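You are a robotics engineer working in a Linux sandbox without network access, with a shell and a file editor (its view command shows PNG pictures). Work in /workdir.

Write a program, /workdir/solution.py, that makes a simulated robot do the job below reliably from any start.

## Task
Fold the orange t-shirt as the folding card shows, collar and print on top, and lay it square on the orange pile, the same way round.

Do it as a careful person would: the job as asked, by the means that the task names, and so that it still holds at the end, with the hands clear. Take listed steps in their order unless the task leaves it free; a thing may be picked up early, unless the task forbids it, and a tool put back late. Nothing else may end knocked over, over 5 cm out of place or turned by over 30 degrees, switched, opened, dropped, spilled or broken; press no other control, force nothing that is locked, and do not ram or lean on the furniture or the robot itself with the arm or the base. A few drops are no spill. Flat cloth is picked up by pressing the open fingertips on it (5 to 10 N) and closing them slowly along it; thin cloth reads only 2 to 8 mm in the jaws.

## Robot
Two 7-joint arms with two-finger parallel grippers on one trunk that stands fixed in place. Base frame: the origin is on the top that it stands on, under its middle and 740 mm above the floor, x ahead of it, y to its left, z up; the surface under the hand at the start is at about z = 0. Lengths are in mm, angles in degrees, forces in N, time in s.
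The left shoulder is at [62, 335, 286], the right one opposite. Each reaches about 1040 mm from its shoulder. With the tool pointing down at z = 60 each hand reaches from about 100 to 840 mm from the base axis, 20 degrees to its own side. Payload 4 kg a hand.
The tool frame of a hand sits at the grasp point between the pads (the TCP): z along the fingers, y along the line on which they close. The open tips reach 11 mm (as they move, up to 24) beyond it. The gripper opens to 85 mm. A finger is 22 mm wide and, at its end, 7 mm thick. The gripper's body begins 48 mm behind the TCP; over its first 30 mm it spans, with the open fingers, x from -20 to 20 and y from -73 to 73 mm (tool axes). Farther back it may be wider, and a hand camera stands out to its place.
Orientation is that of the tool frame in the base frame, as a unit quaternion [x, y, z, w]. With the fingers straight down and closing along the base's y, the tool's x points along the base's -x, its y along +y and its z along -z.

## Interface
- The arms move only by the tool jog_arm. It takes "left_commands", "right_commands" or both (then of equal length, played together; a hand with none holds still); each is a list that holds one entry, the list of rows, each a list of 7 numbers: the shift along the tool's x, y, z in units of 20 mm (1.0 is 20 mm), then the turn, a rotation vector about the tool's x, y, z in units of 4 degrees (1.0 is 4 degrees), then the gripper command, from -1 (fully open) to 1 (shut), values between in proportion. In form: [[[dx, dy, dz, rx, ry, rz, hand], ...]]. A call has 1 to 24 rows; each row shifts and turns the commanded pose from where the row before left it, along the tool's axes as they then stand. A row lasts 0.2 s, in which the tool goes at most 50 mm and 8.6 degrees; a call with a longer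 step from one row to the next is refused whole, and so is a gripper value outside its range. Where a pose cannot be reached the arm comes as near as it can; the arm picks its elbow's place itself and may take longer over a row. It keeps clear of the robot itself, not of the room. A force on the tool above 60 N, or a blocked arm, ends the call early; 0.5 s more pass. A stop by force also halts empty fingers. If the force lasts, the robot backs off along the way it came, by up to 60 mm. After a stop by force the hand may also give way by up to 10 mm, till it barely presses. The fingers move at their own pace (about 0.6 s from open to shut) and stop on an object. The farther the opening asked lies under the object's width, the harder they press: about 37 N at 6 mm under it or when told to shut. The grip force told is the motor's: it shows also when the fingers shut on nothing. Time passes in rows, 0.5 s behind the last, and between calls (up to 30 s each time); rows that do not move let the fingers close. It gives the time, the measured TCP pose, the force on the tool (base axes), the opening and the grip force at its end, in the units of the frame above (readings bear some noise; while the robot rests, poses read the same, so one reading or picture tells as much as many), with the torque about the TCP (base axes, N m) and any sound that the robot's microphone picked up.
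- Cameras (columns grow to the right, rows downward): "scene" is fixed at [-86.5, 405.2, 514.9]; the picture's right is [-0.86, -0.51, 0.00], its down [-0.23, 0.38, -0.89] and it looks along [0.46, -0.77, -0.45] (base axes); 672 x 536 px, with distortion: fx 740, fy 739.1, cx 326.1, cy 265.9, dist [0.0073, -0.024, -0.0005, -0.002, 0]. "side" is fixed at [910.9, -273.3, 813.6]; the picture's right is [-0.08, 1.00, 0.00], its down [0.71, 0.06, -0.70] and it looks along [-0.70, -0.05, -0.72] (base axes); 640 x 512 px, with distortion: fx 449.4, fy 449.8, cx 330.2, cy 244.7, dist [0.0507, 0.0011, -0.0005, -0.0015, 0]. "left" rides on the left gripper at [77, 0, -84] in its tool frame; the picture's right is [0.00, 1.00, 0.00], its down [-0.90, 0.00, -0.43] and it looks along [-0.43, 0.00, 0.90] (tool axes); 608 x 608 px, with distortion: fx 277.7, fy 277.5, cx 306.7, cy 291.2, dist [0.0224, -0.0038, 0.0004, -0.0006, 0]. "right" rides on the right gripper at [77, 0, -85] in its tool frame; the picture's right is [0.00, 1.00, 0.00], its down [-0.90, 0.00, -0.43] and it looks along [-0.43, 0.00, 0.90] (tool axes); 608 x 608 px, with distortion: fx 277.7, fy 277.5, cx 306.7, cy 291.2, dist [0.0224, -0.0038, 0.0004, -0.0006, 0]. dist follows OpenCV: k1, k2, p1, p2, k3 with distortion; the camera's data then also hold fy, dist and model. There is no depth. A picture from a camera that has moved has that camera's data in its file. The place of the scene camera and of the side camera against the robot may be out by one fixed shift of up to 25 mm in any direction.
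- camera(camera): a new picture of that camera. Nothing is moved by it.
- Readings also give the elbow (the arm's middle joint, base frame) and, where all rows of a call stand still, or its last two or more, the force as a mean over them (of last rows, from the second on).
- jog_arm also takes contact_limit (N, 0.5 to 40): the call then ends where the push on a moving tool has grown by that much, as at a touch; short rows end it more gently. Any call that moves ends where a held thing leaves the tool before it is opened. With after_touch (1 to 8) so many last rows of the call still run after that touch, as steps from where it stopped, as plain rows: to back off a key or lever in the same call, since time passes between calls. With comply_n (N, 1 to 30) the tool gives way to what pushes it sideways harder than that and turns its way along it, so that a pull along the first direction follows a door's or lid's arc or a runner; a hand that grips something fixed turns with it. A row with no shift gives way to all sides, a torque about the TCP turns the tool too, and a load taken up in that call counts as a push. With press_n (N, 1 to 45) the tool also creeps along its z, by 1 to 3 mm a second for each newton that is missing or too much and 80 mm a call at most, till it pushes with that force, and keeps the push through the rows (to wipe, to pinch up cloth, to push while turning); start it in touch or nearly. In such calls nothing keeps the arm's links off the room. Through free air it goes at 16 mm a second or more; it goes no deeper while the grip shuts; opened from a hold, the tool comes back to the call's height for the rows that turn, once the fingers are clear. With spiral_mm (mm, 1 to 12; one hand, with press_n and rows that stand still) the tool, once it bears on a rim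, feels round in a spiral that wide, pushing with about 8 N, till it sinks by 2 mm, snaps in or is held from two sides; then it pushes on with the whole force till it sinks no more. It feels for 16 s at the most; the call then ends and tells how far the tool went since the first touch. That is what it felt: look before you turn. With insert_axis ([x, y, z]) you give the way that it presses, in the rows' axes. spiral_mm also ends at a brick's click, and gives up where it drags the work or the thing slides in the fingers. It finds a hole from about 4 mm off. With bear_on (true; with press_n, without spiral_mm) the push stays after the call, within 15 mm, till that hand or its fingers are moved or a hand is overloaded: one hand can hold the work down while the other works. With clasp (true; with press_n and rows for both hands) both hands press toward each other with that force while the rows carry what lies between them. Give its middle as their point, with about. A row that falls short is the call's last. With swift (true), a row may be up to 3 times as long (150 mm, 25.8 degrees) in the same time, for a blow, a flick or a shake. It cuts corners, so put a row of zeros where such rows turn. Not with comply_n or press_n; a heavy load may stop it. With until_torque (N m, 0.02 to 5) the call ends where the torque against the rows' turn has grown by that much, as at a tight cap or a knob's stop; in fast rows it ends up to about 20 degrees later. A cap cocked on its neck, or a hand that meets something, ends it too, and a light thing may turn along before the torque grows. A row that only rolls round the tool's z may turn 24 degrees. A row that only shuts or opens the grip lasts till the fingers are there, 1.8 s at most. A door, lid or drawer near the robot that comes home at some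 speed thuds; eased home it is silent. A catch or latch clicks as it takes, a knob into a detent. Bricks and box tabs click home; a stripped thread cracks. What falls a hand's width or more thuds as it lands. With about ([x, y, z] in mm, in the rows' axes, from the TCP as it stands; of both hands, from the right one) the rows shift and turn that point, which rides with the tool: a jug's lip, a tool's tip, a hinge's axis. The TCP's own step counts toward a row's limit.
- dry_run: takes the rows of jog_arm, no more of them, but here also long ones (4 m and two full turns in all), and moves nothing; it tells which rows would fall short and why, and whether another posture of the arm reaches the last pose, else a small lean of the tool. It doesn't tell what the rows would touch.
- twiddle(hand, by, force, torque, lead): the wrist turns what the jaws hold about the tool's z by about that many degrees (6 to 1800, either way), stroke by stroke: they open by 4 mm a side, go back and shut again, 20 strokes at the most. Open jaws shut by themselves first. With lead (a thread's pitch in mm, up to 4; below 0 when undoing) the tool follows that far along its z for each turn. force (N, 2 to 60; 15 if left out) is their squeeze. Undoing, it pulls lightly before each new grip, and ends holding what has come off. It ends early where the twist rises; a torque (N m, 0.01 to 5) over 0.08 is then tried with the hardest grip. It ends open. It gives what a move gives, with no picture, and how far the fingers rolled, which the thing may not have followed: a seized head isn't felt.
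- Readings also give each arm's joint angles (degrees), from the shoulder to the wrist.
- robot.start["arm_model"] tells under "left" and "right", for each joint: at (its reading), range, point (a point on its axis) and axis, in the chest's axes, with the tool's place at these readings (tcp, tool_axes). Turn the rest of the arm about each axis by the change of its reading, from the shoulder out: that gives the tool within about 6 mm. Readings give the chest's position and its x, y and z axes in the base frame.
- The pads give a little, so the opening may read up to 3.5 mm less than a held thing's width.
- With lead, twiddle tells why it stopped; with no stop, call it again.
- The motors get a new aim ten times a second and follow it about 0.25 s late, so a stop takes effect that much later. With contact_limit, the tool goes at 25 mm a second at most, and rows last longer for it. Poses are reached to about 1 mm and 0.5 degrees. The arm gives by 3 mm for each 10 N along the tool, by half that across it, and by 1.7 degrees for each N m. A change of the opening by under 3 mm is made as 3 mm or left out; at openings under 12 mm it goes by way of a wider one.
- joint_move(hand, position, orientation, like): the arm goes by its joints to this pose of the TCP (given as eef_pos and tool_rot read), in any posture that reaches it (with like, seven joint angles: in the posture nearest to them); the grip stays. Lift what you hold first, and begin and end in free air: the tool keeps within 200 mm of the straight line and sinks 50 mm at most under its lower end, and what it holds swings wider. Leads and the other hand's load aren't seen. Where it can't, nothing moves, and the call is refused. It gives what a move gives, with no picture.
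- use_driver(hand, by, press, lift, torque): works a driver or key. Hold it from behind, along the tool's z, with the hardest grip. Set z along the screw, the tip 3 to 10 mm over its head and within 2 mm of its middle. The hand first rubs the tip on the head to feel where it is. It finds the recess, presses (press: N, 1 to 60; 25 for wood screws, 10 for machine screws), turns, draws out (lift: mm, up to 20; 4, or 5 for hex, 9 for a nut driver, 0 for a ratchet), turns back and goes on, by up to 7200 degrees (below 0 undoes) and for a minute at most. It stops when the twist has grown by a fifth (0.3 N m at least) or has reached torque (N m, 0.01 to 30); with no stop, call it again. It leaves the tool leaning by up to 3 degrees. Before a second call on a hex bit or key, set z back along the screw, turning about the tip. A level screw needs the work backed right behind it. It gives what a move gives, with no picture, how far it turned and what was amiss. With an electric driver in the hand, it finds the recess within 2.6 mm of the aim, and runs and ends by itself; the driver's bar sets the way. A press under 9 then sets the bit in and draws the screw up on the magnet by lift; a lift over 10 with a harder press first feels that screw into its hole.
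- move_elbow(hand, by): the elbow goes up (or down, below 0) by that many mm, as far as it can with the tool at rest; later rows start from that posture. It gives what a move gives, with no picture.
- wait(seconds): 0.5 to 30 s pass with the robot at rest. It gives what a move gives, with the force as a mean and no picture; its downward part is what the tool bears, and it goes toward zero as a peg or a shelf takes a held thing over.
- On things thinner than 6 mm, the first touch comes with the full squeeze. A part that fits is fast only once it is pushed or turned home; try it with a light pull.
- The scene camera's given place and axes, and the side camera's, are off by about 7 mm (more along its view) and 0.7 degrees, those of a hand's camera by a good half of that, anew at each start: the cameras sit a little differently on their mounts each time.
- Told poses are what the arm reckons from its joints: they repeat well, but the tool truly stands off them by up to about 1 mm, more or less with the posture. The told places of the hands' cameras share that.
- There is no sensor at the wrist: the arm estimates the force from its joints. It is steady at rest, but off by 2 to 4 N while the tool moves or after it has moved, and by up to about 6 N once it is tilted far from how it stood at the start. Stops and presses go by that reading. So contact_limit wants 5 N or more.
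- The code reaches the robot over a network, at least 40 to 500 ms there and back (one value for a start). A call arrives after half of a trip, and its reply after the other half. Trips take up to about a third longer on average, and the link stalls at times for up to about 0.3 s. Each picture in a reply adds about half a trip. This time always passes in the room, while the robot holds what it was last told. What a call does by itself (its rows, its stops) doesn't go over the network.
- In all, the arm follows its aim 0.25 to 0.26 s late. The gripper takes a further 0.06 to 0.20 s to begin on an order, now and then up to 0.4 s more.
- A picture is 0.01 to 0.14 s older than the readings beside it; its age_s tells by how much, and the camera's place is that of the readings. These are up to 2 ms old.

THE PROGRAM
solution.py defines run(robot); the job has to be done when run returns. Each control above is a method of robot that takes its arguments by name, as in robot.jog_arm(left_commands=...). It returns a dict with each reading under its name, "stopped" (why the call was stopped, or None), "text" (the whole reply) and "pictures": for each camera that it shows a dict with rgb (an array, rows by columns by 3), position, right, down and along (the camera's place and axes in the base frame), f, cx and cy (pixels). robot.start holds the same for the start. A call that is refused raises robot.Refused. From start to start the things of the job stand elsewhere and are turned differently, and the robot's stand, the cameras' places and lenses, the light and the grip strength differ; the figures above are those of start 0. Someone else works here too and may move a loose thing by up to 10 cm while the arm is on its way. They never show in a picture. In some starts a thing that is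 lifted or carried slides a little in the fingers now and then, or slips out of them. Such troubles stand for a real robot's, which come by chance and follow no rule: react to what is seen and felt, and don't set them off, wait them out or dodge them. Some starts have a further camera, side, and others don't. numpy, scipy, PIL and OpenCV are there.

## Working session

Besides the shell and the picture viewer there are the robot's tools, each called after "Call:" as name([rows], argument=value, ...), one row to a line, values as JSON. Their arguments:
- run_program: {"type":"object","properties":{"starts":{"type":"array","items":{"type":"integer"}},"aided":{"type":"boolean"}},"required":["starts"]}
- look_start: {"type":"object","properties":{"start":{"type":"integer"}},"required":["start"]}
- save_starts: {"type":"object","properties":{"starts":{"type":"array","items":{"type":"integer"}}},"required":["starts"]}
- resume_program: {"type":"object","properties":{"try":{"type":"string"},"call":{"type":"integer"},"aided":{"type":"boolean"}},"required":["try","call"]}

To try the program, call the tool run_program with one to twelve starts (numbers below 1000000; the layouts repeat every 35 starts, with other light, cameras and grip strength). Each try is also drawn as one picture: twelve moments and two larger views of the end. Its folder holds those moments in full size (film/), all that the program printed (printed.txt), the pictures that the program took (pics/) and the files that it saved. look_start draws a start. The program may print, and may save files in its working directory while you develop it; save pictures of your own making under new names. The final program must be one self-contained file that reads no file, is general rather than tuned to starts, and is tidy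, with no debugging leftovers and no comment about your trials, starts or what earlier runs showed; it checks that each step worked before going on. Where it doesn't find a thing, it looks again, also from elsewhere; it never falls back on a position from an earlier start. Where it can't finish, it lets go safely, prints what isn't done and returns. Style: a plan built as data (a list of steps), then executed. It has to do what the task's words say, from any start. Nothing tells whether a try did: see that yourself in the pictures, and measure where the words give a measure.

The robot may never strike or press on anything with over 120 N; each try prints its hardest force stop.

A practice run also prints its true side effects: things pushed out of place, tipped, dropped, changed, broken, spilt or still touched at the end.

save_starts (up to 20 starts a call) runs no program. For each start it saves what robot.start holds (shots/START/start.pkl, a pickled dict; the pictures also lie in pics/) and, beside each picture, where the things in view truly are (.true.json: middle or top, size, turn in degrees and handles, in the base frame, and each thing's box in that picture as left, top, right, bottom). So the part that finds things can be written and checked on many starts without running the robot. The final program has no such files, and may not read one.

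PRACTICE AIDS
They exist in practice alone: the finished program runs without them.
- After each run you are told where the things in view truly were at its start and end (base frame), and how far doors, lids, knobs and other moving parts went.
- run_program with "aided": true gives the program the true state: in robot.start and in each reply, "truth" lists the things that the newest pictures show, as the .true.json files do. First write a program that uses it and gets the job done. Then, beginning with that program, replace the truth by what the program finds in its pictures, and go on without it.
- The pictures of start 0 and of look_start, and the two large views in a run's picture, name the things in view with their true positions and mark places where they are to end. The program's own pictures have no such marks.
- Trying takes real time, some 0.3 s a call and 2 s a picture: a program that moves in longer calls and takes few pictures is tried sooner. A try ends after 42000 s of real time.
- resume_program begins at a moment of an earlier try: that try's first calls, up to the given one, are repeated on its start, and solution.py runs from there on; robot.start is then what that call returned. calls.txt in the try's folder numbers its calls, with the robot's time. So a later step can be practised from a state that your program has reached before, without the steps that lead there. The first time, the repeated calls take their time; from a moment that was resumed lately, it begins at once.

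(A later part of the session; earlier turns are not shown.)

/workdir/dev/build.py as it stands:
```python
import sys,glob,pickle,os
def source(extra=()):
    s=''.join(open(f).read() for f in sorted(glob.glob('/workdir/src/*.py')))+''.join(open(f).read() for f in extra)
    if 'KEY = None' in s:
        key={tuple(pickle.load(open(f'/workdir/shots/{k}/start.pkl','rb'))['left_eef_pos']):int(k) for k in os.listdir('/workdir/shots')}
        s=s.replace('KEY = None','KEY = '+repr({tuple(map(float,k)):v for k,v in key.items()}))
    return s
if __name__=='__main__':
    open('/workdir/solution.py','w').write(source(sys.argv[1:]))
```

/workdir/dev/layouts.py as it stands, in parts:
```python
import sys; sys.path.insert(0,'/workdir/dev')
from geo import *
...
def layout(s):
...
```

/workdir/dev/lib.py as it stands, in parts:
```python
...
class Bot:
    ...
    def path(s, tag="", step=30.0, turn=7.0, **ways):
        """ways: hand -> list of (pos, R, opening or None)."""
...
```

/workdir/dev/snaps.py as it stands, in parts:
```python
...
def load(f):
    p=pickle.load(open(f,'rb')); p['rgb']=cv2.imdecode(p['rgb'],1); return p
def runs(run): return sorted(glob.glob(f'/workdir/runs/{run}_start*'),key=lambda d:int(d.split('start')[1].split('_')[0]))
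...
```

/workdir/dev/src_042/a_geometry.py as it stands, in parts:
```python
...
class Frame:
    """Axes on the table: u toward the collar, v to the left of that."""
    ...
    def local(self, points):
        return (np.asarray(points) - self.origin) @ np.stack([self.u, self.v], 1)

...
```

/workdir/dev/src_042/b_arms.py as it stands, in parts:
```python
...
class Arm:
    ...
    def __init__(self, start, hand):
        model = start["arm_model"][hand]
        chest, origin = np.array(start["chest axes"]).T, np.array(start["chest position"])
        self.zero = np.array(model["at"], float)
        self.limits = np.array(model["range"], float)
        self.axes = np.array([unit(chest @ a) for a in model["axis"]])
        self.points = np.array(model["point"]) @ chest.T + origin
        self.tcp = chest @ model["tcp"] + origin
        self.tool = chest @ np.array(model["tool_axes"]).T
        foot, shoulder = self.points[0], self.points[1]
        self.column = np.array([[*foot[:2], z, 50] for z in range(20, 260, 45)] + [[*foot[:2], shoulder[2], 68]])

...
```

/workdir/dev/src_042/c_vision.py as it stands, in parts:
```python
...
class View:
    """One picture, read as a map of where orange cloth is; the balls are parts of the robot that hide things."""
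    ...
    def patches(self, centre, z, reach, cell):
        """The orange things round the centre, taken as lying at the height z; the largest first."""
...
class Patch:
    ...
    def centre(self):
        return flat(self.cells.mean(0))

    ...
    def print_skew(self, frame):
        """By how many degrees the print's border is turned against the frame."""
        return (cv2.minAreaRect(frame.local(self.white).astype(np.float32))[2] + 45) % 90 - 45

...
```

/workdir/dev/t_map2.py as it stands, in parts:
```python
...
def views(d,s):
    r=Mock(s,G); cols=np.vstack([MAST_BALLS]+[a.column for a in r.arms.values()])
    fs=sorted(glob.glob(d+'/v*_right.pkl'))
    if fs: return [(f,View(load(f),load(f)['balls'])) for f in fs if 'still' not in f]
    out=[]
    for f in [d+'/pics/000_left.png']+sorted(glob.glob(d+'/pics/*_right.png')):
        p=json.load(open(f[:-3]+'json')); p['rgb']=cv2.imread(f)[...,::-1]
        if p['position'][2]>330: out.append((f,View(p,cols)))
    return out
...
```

View /workdir/view/fin043.png

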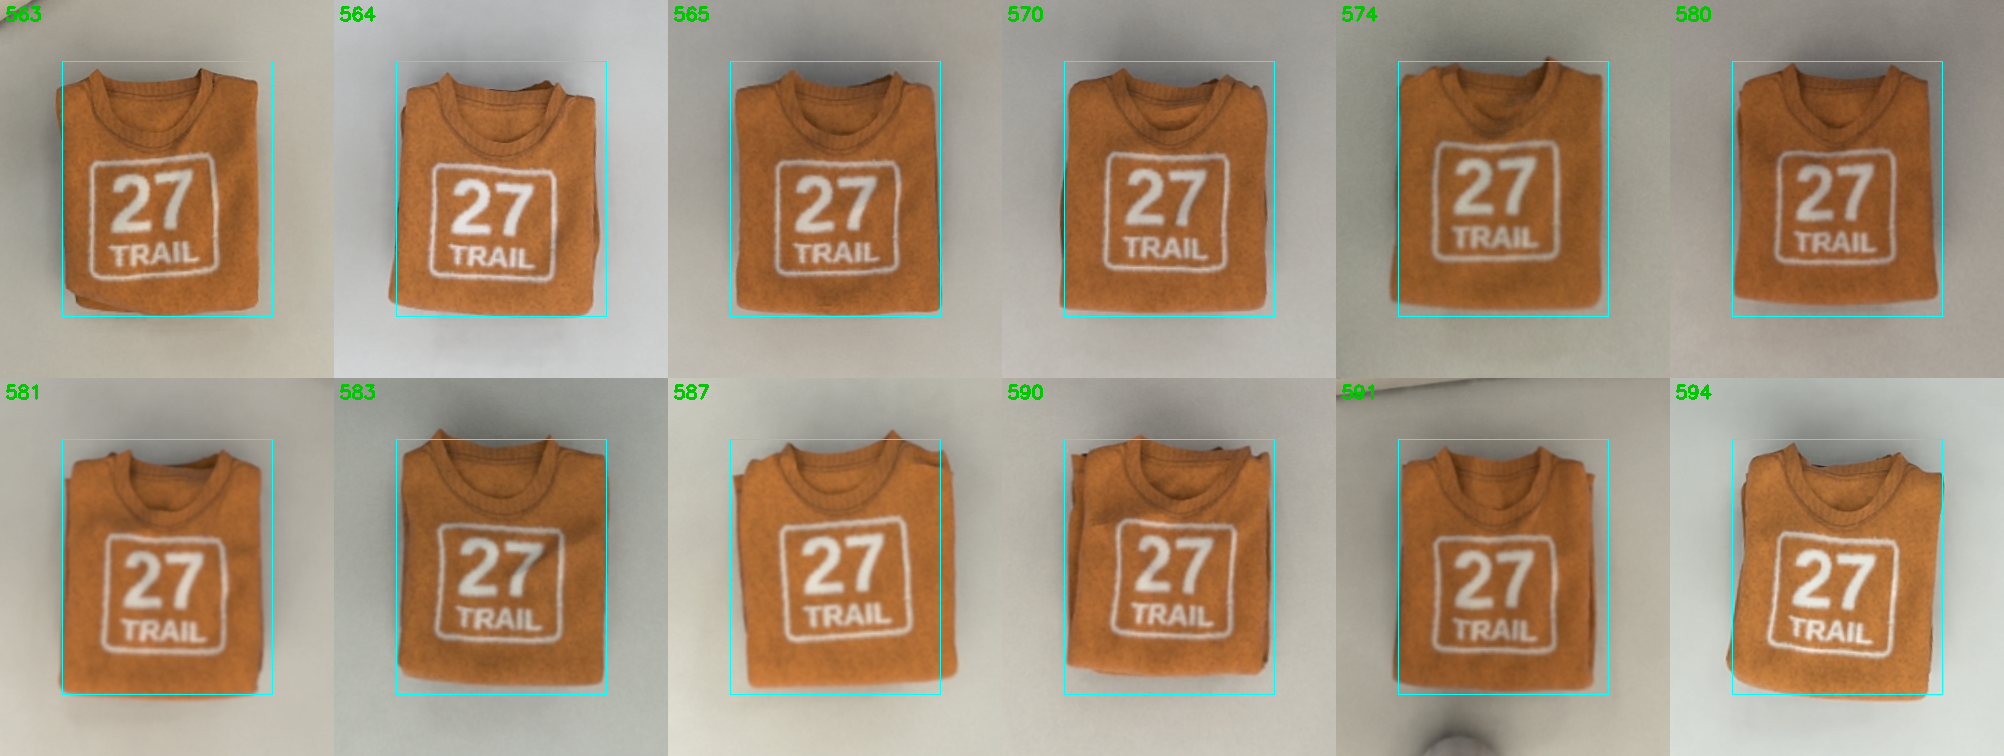

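View /workdir/runs/043_start587/film.png

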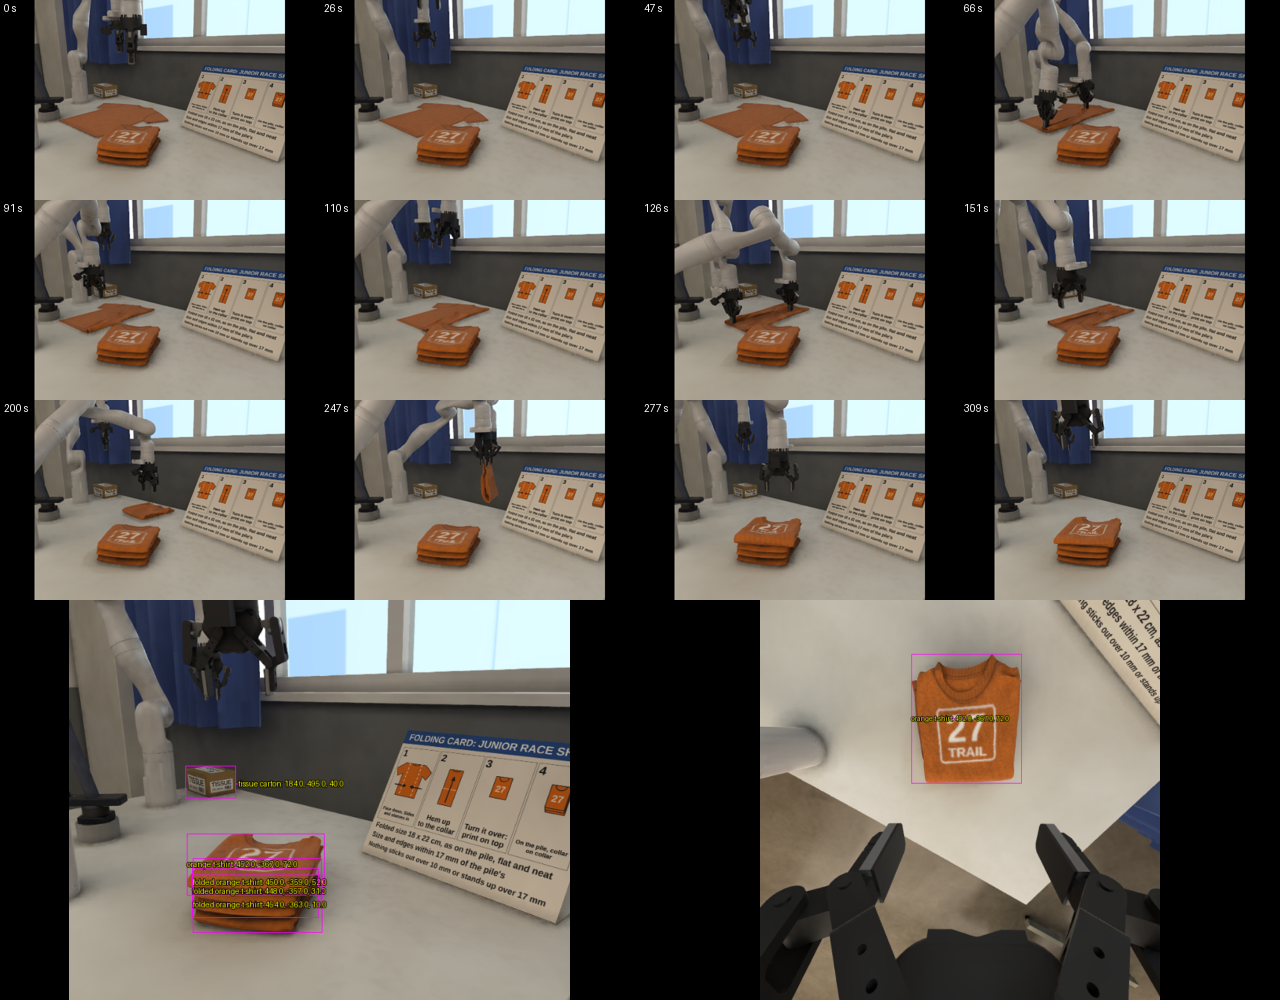

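```bash
cd /workdir; cat > dev/edges.py <<'EOF'
"""usage: edges.py run... : how far the outline's edges lie beyond the pile's top shirt, from the last picture of each try"""
import sys,json; sys.path.insert(0,'/workdir/dev')
from layouts import *
from snaps import *
import build; exec(build.source())
for run in sys.argv[1:]:
  for d in runs(run):
    s=int(d.split('start')[1]); f=sorted(glob.glob(d+'/pics/*_right.png'))[-1]; p=json.load(open(f[:-3]+'json')); p['rgb']=cv2.imread(f)[...,::-1]
    v=View(p,np.zeros((0,4))); c,yaw=layout(s)['pile'] or {31:(np.array([277,-407,0.]),-9.),26:(np.array([157,-519,0.]),19.)}[s%35]; P=Frame(c,yaw)
    q=v.patches(c,76,200,1.0)[0]; r=P.local(q.rim)[:,:2]
    m=np.zeros((400,400),np.uint8); cv2.fillPoly(m,[np.round(r[:,::-1]+200).astype(np.int32)],1)
    a=np.argwhere(m)-200.
    half=np.array([109.5,89.5])
    ext=np.r_[a.max(0)-half,-a.min(0)-half]
    lo,hi=np.percentile(a,[1,99],axis=0); k=(hi-lo)/98; lo-=k; hi+=k
    rob=np.r_[hi-half,-lo-half]
    best=None
    for t in np.radians(np.arange(-10,10.1,.5)):
        b=a@np.array([[np.cos(t),-np.sin(t)],[np.sin(t),np.cos(t)]]); l,h=np.percentile(b,[3,97],axis=0); k=(h-l)*3/94; l-=k; h+=k
        if best is None or np.prod(h-l)<best[0]: best=(np.prod(h-l),h-l,max((b.max(0)-h).max(),(l-b.min(0)).max()),np.degrees(t))
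    print(s,'farthest point beyond [collar,left,fold,right]',ext.round(),'edges',rob.round(),'own size-pile',(best[1]-2*half).round(),'sticks out %.0f'%best[2],'turn %.1f'%best[3])
EOF
OMP_NUM_THREADS=1 python3 dev/edges.py 042 043; ls runs/043_start587; cat dev/layouts.py | head -40
```

```text
490 farthest point beyond [collar,left,fold,right] [-4. 10.  0.  2.] edges [-11.   5.  -2.  -1.] own size-pile [-16.   5.] sticks out 11 turn -5.0
492 farthest point beyond [collar,left,fold,right] [12.  8. -4.  4.] edges [ 2.  4. -5.  2.] own size-pile [-8.  6.] sticks out 12 turn 3.0
498 farthest point beyond [collar,left,fold,right] [10.  0. -4.  6.] edges [-1. -3. -6.  3.] own size-pile [-10.  -0.] sticks out 13 turn -0.5
499 farthest point beyond [collar,left,fold,right] [ 4. 10. -8. -4.] edges [-2.  4. -8. -7.] own size-pile [-12.  -5.] sticks out 8 turn 0.0
502 farthest point beyond [collar,left,fold,right] [-6. 10.  8.  6.] edges [-14.   8.   6.   3.] own size-pile [-11.  10.] sticks out 10 turn -0.5
506 farthest point beyond [collar,left,fold,right] [ 6.  2.  2. 16.] edges [-3. -1. -0. 12.] own size-pile [-5. 10.] sticks out 14 turn 3.0
507 farthest point beyond [collar,left,fold,right] [12. 12. -8. -2.] edges [ 3.  9. -9. -5.] own size-pile [-8.  3.] sticks out 12 turn 0.0
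514 farthest point beyond [collar,left,fold,right] [-8.  2.  8.  2.] edges [-16.   0.   7.  -1.] own size-pile [-11.  -1.] sticks out 8 turn 0.5
516 farthest point beyond [collar,left,fold,right] [ 0. -0.  0. 14.] edges [-8. -5. -1. 12.] own size-pile [-13.   4.] sticks out 11 turn 0.5
519 farthest point beyond [collar,left,fold,right] [ 2. 22.  8. -6.] edges [ -7.  15.   4. -10.] own size-pile [-9. -1.] sticks out 12 turn -6.0
523 farthest point beyond [collar,left,fold,right] [-4.  8.  4. -2.] edges [-12.   3.   2.  -4.] own size-pile [-13.  -1.] sticks out 11 turn -3.5
551 farthest point beyond [collar,left,fold,right] [16. -0. -4. 16.] edges [ 7. -5. -6. 15.] own size-pile [-3.  8.] sticks out 10 turn 4.0
563 farthest point beyond [collar,left,fold,right] [-2. 12.  6. -6.] edges [-8.  5.  2. -8.] own size-pile [-8. -3.] sticks out 11 turn 3.0
564 farthest point beyond [collar,left,fold,right] [-6. 12.  6. -0.] edges [-15.   5.   4.  -4.] own size-pile [-15.  -0.] sticks out 12 turn 0.0
565 farthest point beyond [collar,left,fold,right] [-2.  0.  4.  6.] edges [-11.  -2.   3.   3.] own size-pile [-10.   1.] sticks out 11 turn 0.0
570 farthest point beyond [collar,left,fold,right] [-2.  8.  2. -0.] edges [-10.   6.   1.  -3.] own size-pile [-12.   3.] sticks out 11 turn 0.0
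574 farthest point beyond [collar,left,fold,right] [ 8. 12. -0.  0.] edges [-0.  7. -1. -1.] own size-pile [-4.  6.] sticks out 10 turn 1.5
580 farthest point beyond [collar,left,fold,right] [ 4.  4. -4.  2.] edges [-5. -1. -6. -4.] own size-pile [-13.  -6.] sticks out 10 turn 0.0
581 farthest point beyond [collar,left,fold,right] [-4.  8. 10. -2.] edges [-11.   4.   9.  -5.] own size-pile [-5. -1.] sticks out 9 turn 0.0
583 farthest point beyond [collar,left,fold,right] [14.  4. -2.  8.] edges [ 4.  0. -3.  5.] own size-pile [-3.  5.] sticks out 13 turn -0.5
587 farthest point beyond [collar,left,fold,right] [14.  2. -0. 20.] edges [-0. -4. -2. 18.] own size-pile [-6. 12.] sticks out 17 turn 0.0
590 farthest point beyond [collar,left,fold,right] [ 10.   2. -10.   2.] edges [  1.   0. -12.   1.] own size-pile [-15.   1.] sticks out 11 turn 0.0
591 farthest point beyond [collar,left,fold,right] [-0. 10.  2. -6.] edges [-8.  5.  1. -8.] own size-pile [-9. -5.] sticks out 10 turn 0.0
594 farthest point beyond [collar,left,fold,right] [ 2. 10. 12.  8.] edges [-9.  2.  9.  0.] own size-pile [-5. -2.] sticks out 14 turn 0.0
calls.txt
film
film.png
pics
printed.txt
solution.py
import sys; sys.path.insert(0,'/workdir/dev')
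from geo import *
import os
def layout(s):
    T=[]
    for k in sorted(map(int,os.listdir('/workdir/shots'))):
        if k%35==s%35: T+=truth(k)
    sh=[t for t in T if 'neck' in t][0]
    oc=np.array(sh['own_corners']); hem=(oc[0]+oc[1])/2; v=np.array(sh['neck'])-hem; hem[2]=0
    pile=sorted([t for t in T if t['name'].startswith('folded')],key=lambda t:-t['centre'][2])
    card=[t for t in T if t['name'].startswith('folding')]; box=[t for t in T if t['name'].startswith('tissue')]
    return dict(hem=hem,yaw=float(np.degrees(np.arctan2(v[1],v[0]))),pile=(np.array(pile[0]['centre'])*[1,1,0],pile[0]['yaw']+90) if pile else None,card=card[0] if card else None,box=box[0] if box else None)
OUT=np.array([(0,165),(258,164),(243,201),(330,255),(400,140),(441,52),(425,0)],float); OUT=np.vstack([OUT,(OUT*[1,-1])[-2::-1]])
if __name__=='__main__':
    ims=[]
    for s in range(35):
        L=layout(s); res=4.; im=np.full((290,290,3),255,np.uint8)
        px=lambda p:(int(130-(p[1])/res),int(255-(p[0])/res))
        def poly(c,yaw,pts,col):
            a=np.radians(yaw); e1=np.array([np.cos(a),np.sin(a)]); e2=np.array([-e1[1],e1[0]])
            cv2.polylines(im,[np.array([px(np.array(c[:2])+i*e1+j*e2) for i,j in pts])],True,col,1)
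        for y in (330,-330): cv2.circle(im,px((60,y)),int(243/res),(255,200,200),1); cv2.circle(im,px((60,y)),int(46/res),(255,0,0),1)
        cv2.circle(im,px((-10,0)),11,(0,0,0),1); poly(L['hem'],L['yaw'],OUT,(0,120,255))
        if L['pile']: poly(*L['pile'],[(114,94),(114,30),(90,0),(114,-30),(114,-94),(-114,-94),(-114,94)],(0,0,255))
        for t in (L['card'],L['box']):
            if t: poly(t['centre'],t['yaw'],[(i*t['size'][0]/2,j*t['size'][1]/2) for i,j in((1,1),(1,-1),(-1,-1),(-1,1))],(0,140,0))
        cv2.putText(im,str(s),(5,20),0,0.7,(0,128,0),2); cv2.rectangle(im,(0,0),(289,289),(200,200,200)); ims.append(im)
    cv2.imwrite('view/a.png',np.vstack([np.hstack(ims[i:i+7]) for i in range(0,35,7)]))
```

```bash
cd /workdir; wc solution.py src/*; grep -n -i -E "open\(|imwrite|np\.save|pickle|truth|debug|trial|start [0-9]" solution.py | head -20; cat src/h_*
```

```text
  1381   8573  71136 solution.py
   115    427   3299 src/a_geometry.py
    85    722   5042 src/b_arms.py
   239   1538  12803 src/c_vision.py
   146    913   7938 src/d_planning.py
   200   1617  11171 src/e_strokes.py
   159    895   8421 src/f_body.py
   411   2336  21466 src/g_job.py
    26    125    996 src/h_run.py
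  2762  17146 142272 total


PLAN = [
    ("find the shirt and its pile", Job.find_things, ()),
    ("measure the shirt", Job.measure_shirt, ()),
    ("measure the pile", Job.measure_pile, ()),
    ("fold the right side and sleeve in", Job.fold_side, (-1,)),
    ("fold the left side and sleeve in", Job.fold_side, (1,)),
    ("fold the hem up to the collar", Job.fold_hem, ()),
    ("check the folded size", Job.measure_packet, ()),
    ("bring the collar round", Job.swivel, ()),
    ("turn the shirt over onto the pile", Job.turn_onto_pile, ()),
    ("smooth it out", Job.smooth_out, ()),
    ("check that it lies square on the pile", Job.check_stack, ()),
]


def run(robot):
    job = Job(robot)
    for number, (name, step, arguments) in enumerate(PLAN):
        reason = job.attempt(step, arguments)
        if reason:
            print(f"Could not {name}: {reason}.")
            print("Not done:", "; ".join(name for name, _, _ in PLAN[number:]))
            return
    print("The shirt lies folded on its pile.")
```

```bash
cd /workdir; ls runs/043_start587/pics | grep png | head -30 | tr '\n' ' '; ls runs/043_start587/film; grep -n "def measure_pile" -A32 src/g_job.py; grep -n "def check_stack" -A28 src/g_job.py
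```

```text
000_left.png 000_right.png 000_scene.png 000_side.png 004_right.png 006_right.png 009_right.png 012_right.png 014_right.png 017_right.png 019_right.png 022_right.png 029_left.png 030_right.png 040_right.png 043_right.png 048_left.png 049_right.png 059_right.png 064_left.png 065_right.png 076_right.png 078_right.png 083_left.png 084_right.png 094_right.png 096_right.png 100_right.png 107_right.png 109_right.png 00_0s.png
01_26s.png
02_47s.png
03_66s.png
04_91s.png
05_110s.png
06_126s.png
07_151s.png
08_200s.png
09_247s.png
10_277s.png
11_309s.png
147:    def measure_pile(self):
148-        """Two sights of the pile's print tell its height."""
149-        self.look_at_pile(pan=130.0)
150-
151-    def slide_ways(self, moved):
152-        """One hand a little ahead of the middle, or one on each half of a shirt that is still long enough to buckle."""
153-        point, ahead = self.patch.centre, np.zeros(2)
154-        if abs(moved.yaw - self.frame.yaw) < 45:
155-            way = carried(point[None], self.frame, [moved])[0, 0] - point
156-            ahead = self.frame.local(self.frame.origin + way) / max(np.linalg.norm(way), 40) * [0.2 * self.length, 15]
157-        u, v = self.frame.local(point) + ahead
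158-        if self.width is None:
159-            halves = [slide_strokes(share * self.length + ahead[0] / 4, v, self.frame, moved) for share in (0.26, 0.72)]
160-            ways = [dict(zip(hands, halves)) for hands in (HANDS, HANDS[::-1])]
161-            if self.body.choose(ways)[0] < 16:
162-                return ways
163-        return [{hand: slide_strokes(u, v, self.frame, moved)} for hand in HANDS]
164-
165-    def slide(self, moved):
166-        """Takes the shirt to another frame with the fingertips pressed on it."""
167-        strokes = self.body.get_ready(self.slide_ways(moved))
168-        if not self.shirt_is_still_there(strokes):
169-            return
170-        hand = next(hand for hand in HANDS if "along" in strokes[hand].phases)
171-        stopped = self.body.perform(strokes, "down")
172-        before = self.body.pose(hand)
173-        stopped = stopped or self.body.press(strokes, "along", 6)
174-        after = self.body.pose(hand)
175-        spin = bearing(after.R[:, 1]) - bearing(before.R[:, 1])
176-        self.frame = Frame(flat(after.p) + turn(UP, spin) @ flat(self.frame.origin - before.p), wrap(self.frame.yaw + spin))
177-        if stopped:
178-            raise Trouble(f"sliding the shirt was stopped: {stopped}")
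179-        self.finish_phase(strokes, "off")
387:    def check_stack(self):
388-        pile = self.planner.pile
389-        patch = self.look(pile.frame, pile.size / 2 + 40, pile.top + 20, is_any)[0][1]
390-        if not patch.printed:
391-            raise Trouble("its print does not show")
392-        faults = {"cloth stands out beyond the pile": (np.abs(pile.frame.local(patch.rim)) - pile.size / 2).max() > 25,
393-                  "the print lies off its place": np.abs(pile.frame.local(patch.white.mean(0)) - pile.print_place).max() > 25,
394-                  "it lies askew": abs(patch.print_skew(pile.frame)) > 10,
395-                  "the print does not lie flat": patch.print_area < 0.7 * pile.print_area}
396-        if any(faults.values()):
397-            raise Trouble(", ".join(fault for fault, found in faults.items() if found))
398-
399-    def attempt(self, step, arguments):
400-        """Does a step, and after a mishap starts it anew with the hands clear. Gives the reason if it stays undone."""
401-        for doubt in (0.0, 3.0, 6.0):
402-            self.planner.doubt = doubt
403-            try:
404-                return step(self, *arguments)
405-            except Trouble as trouble:
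406-                reason = str(trouble)
407-            try:
408-                self.body.withdraw()
409-            except Trouble as trouble:
410-                return f"{reason}, and {trouble}"
411-        return reason
```

```bash
cd /workdir; cat > dev/edges2.py <<'EOF'
"""usage: edges2.py run... : the outline of the untouched pile against that of the finished stack, both by the right camera"""
import sys,json; sys.path.insert(0,'/workdir/dev')
from layouts import *
from snaps import *
import build; exec(build.source())
def load(f):
    p=json.load(open(f[:-3]+'json')); p['rgb']=cv2.imread(f)[...,::-1]; return p
def measure(p,c,P,z):
    v=View(p,np.zeros((0,4))); q=min(v.patches(c,z,200,1.0),key=lambda q:np.linalg.norm(q.centre[:2]-c[:2])); r=P.local(q.rim)[:,:2]
    m=np.zeros((500,500),np.uint8); cv2.fillPoly(m,[np.round(r[:,::-1]+250).astype(np.int32)],1); a=np.argwhere(m)-250.
    t=np.radians(q.print_skew(P)); b=a@np.array([[np.cos(t),-np.sin(t)],[np.sin(t),np.cos(t)]])
    l,h=np.percentile(b,[3,97],axis=0); k=(h-l)*3/94; l-=k; h+=k
    return (h-l).round(), np.r_[b.max(0)-h,l-b.min(0)].round()
ims=[]
for run in sys.argv[1:]:
  for d in runs(run):
    s=int(d.split('start')[1]); fs=sorted(glob.glob(d+'/pics/*_right.png'))
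    c,yaw=layout(s)['pile'] or {31:(np.array([277,-407,0.]),-9.),26:(np.array([157,-519,0.]),19.)}[s%35]; P=Frame(c,yaw)
    last=load(fs[-1]); first=min(fs[1:10],key=lambda f:np.linalg.norm(np.array(json.load(open(f[:-3]+'json'))['position'])-last['position']))
    print(s,'pile size, beyond [collar,left,fold,right]',*measure(load(first),c,P,60),'| stack',*measure(last,c,P,76))
EOF
OMP_NUM_THREADS=1 python3 dev/edges2.py 042 043
python3 - <<'EOF'
import cv2,glob,numpy as np
ims=[]
for d in sorted(glob.glob('/workdir/runs/043_*')):
    im=cv2.imread(sorted(glob.glob(d+'/film/*.png'))[-1]); h=cv2.cvtColor(im,cv2.COLOR_BGR2HSV)
    m=((h[...,0]>4)&(h[...,0]<18)&(h[...,1]>150)&(h[...,2]>40)).astype(np.uint8); m=cv2.morphologyEx(m,cv2.MORPH_CLOSE,np.ones((7,7)))
    n,l,st,ce=cv2.connectedComponentsWithStats(m); k=1+st[1:,4].argmax(); x,y,w,hh=st[k,:4]; r=int(max(w,hh)*.62)
    t=cv2.resize(cv2.getRectSubPix(im,(2*r,2*r),(x+w/2,y+hh/2)),(330,330),interpolation=cv2.INTER_CUBIC); t=(255*(t/255.)**.75).astype(np.uint8)
    cv2.putText(t,d[-3:],(5,20),0,.6,(0,200,0),2); ims.append(t)
cv2.imwrite('/workdir/view/side043.png',np.vstack([np.hstack(ims[:6]),np.hstack(ims[6:])]))
EOF
```

```text
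490 pile size, beyond [collar,left,fold,right] [203. 172.] [9. 5. 3. 2.] | stack [204. 183.] [9. 5. 3. 4.]
492 pile size, beyond [collar,left,fold,right] [206. 174.] [8. 5. 3. 2.] | stack [212. 185.] [13.  3.  3.  5.]
498 pile size, beyond [collar,left,fold,right] [207. 175.] [9. 5. 3. 3.] | stack [209. 180.] [10.  8.  3.  8.]
499 pile size, beyond [collar,left,fold,right] [202. 170.] [8. 5. 3. 3.] | stack [208. 175.] [8. 6. 1. 2.]
502 pile size, beyond [collar,left,fold,right] [204. 172.] [8. 5. 2. 2.] | stack [208. 189.] [10.  4.  2.  3.]
506 pile size, beyond [collar,left,fold,right] [211. 177.] [9. 5. 2. 3.] | stack [214. 189.] [12.  2.  2.  4.]
507 pile size, beyond [collar,left,fold,right] [206. 174.] [8. 5. 2. 3.] | stack [211. 182.] [13.  6.  3.  7.]
514 pile size, beyond [collar,left,fold,right] [203. 172.] [8. 5. 2. 2.] | stack [208. 178.] [8. 4. 2. 3.]
516 pile size, beyond [collar,left,fold,right] [206. 175.] [9. 6. 3. 2.] | stack [206. 183.] [11.  6.  3.  3.]
519 pile size, beyond [collar,left,fold,right] [205. 173.] [8. 6. 3. 2.] | stack [210. 178.] [13.  4.  3.  6.]
523 pile size, beyond [collar,left,fold,right] [203. 172.] [9. 5. 2. 2.] | stack [207. 178.] [9. 5. 5. 4.]
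551 pile size, beyond [collar,left,fold,right] [207. 175.] [9. 6. 3. 2.] | stack [216. 187.] [11.  3.  5.  9.]
563 pile size, beyond [collar,left,fold,right] [209. 177.] [9. 6. 3. 3.] | stack [211. 176.] [12.  4.  5.  7.]
564 pile size, beyond [collar,left,fold,right] [202. 172.] [8. 5. 3. 2.] | stack [205. 179.] [10.  4.  2.  5.]
565 pile size, beyond [collar,left,fold,right] [205. 174.] [9. 6. 2. 3.] | stack [208. 180.] [10.  4.  2.  5.]
570 pile size, beyond [collar,left,fold,right] [204. 173.] [8. 6. 3. 2.] | stack [208. 182.] [10.  3.  2.  3.]
574 pile size, beyond [collar,left,fold,right] [207. 175.] [9. 5. 2. 2.] | stack [215. 185.] [10.  6.  2.  2.]
580 pile size, beyond [collar,left,fold,right] [201. 172.] [12.  9.  5.  5.] | stack [206. 174.] [10.  4.  2.  6.]
581 pile size, beyond [collar,left,fold,right] [206. 174.] [9. 5. 3. 2.] | stack [215. 177.] [10.  2.  2.  5.]
583 pile size, beyond [collar,left,fold,right] [210. 177.] [9. 6. 3. 2.] | stack [216. 184.] [11.  3.  2.  2.]
587 pile size, beyond [collar,left,fold,right] [205. 173.] [9. 5. 3. 3.] | stack [213. 192.] [13.  2.  2.  5.]
590 pile size, beyond [collar,left,fold,right] [204. 172.] [9. 6. 3. 3.] | stack [205. 180.] [9. 4. 4. 4.]
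591 pile size, beyond [collar,left,fold,right] [205. 173.] [8. 6. 2. 2.] | stack [209. 176.] [10.  4.  2.  3.]
594 pile size, beyond [collar,left,fold,right] [206. 174.] [8. 5. 3. 2.] | stack [213. 177.] [10.  5.  3.  2.]
```

View /workdir/view/side043.png

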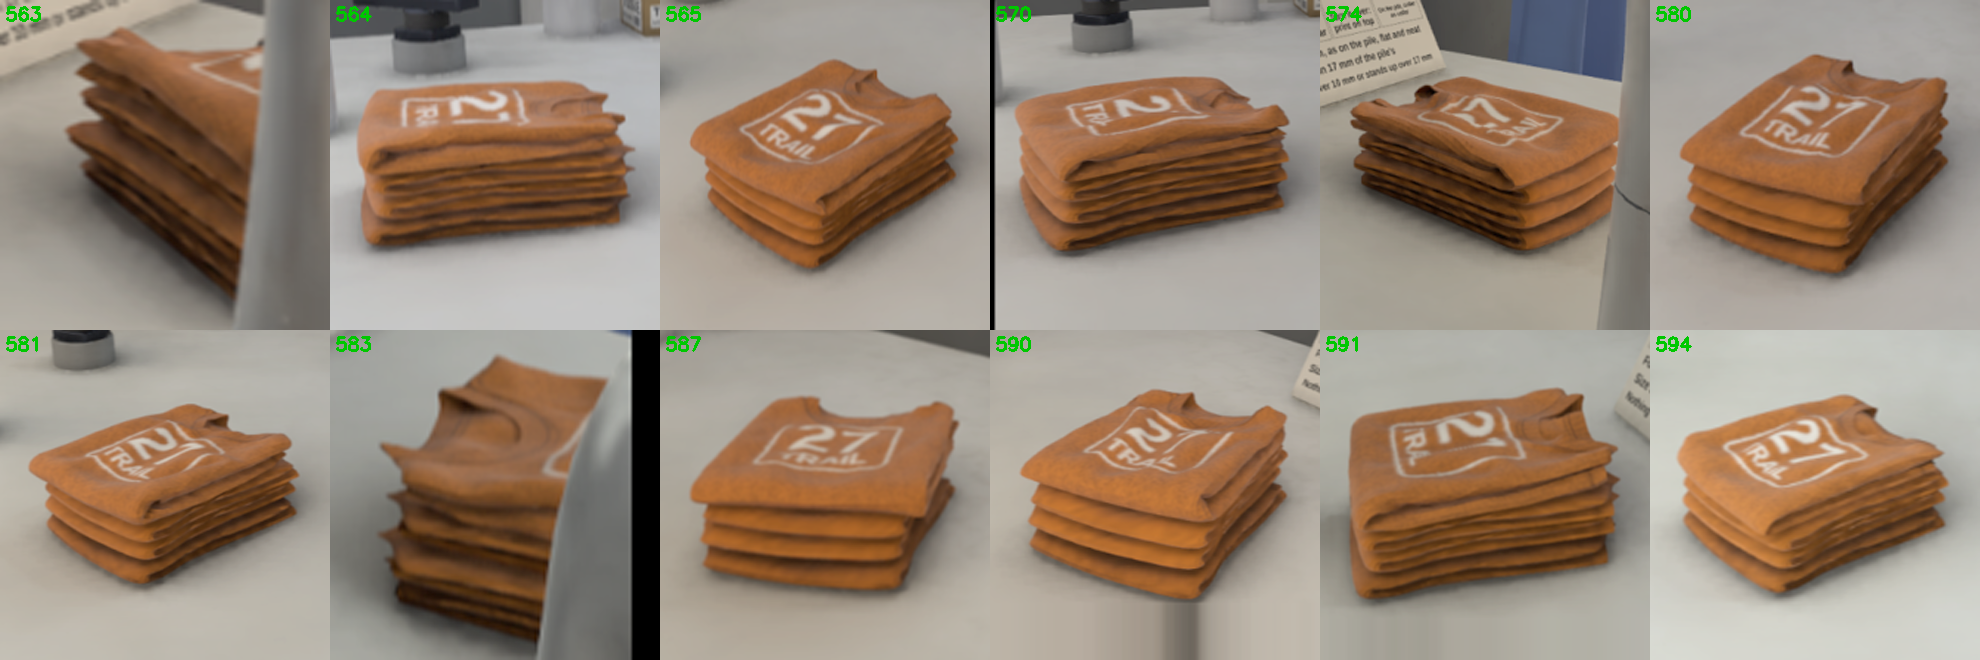

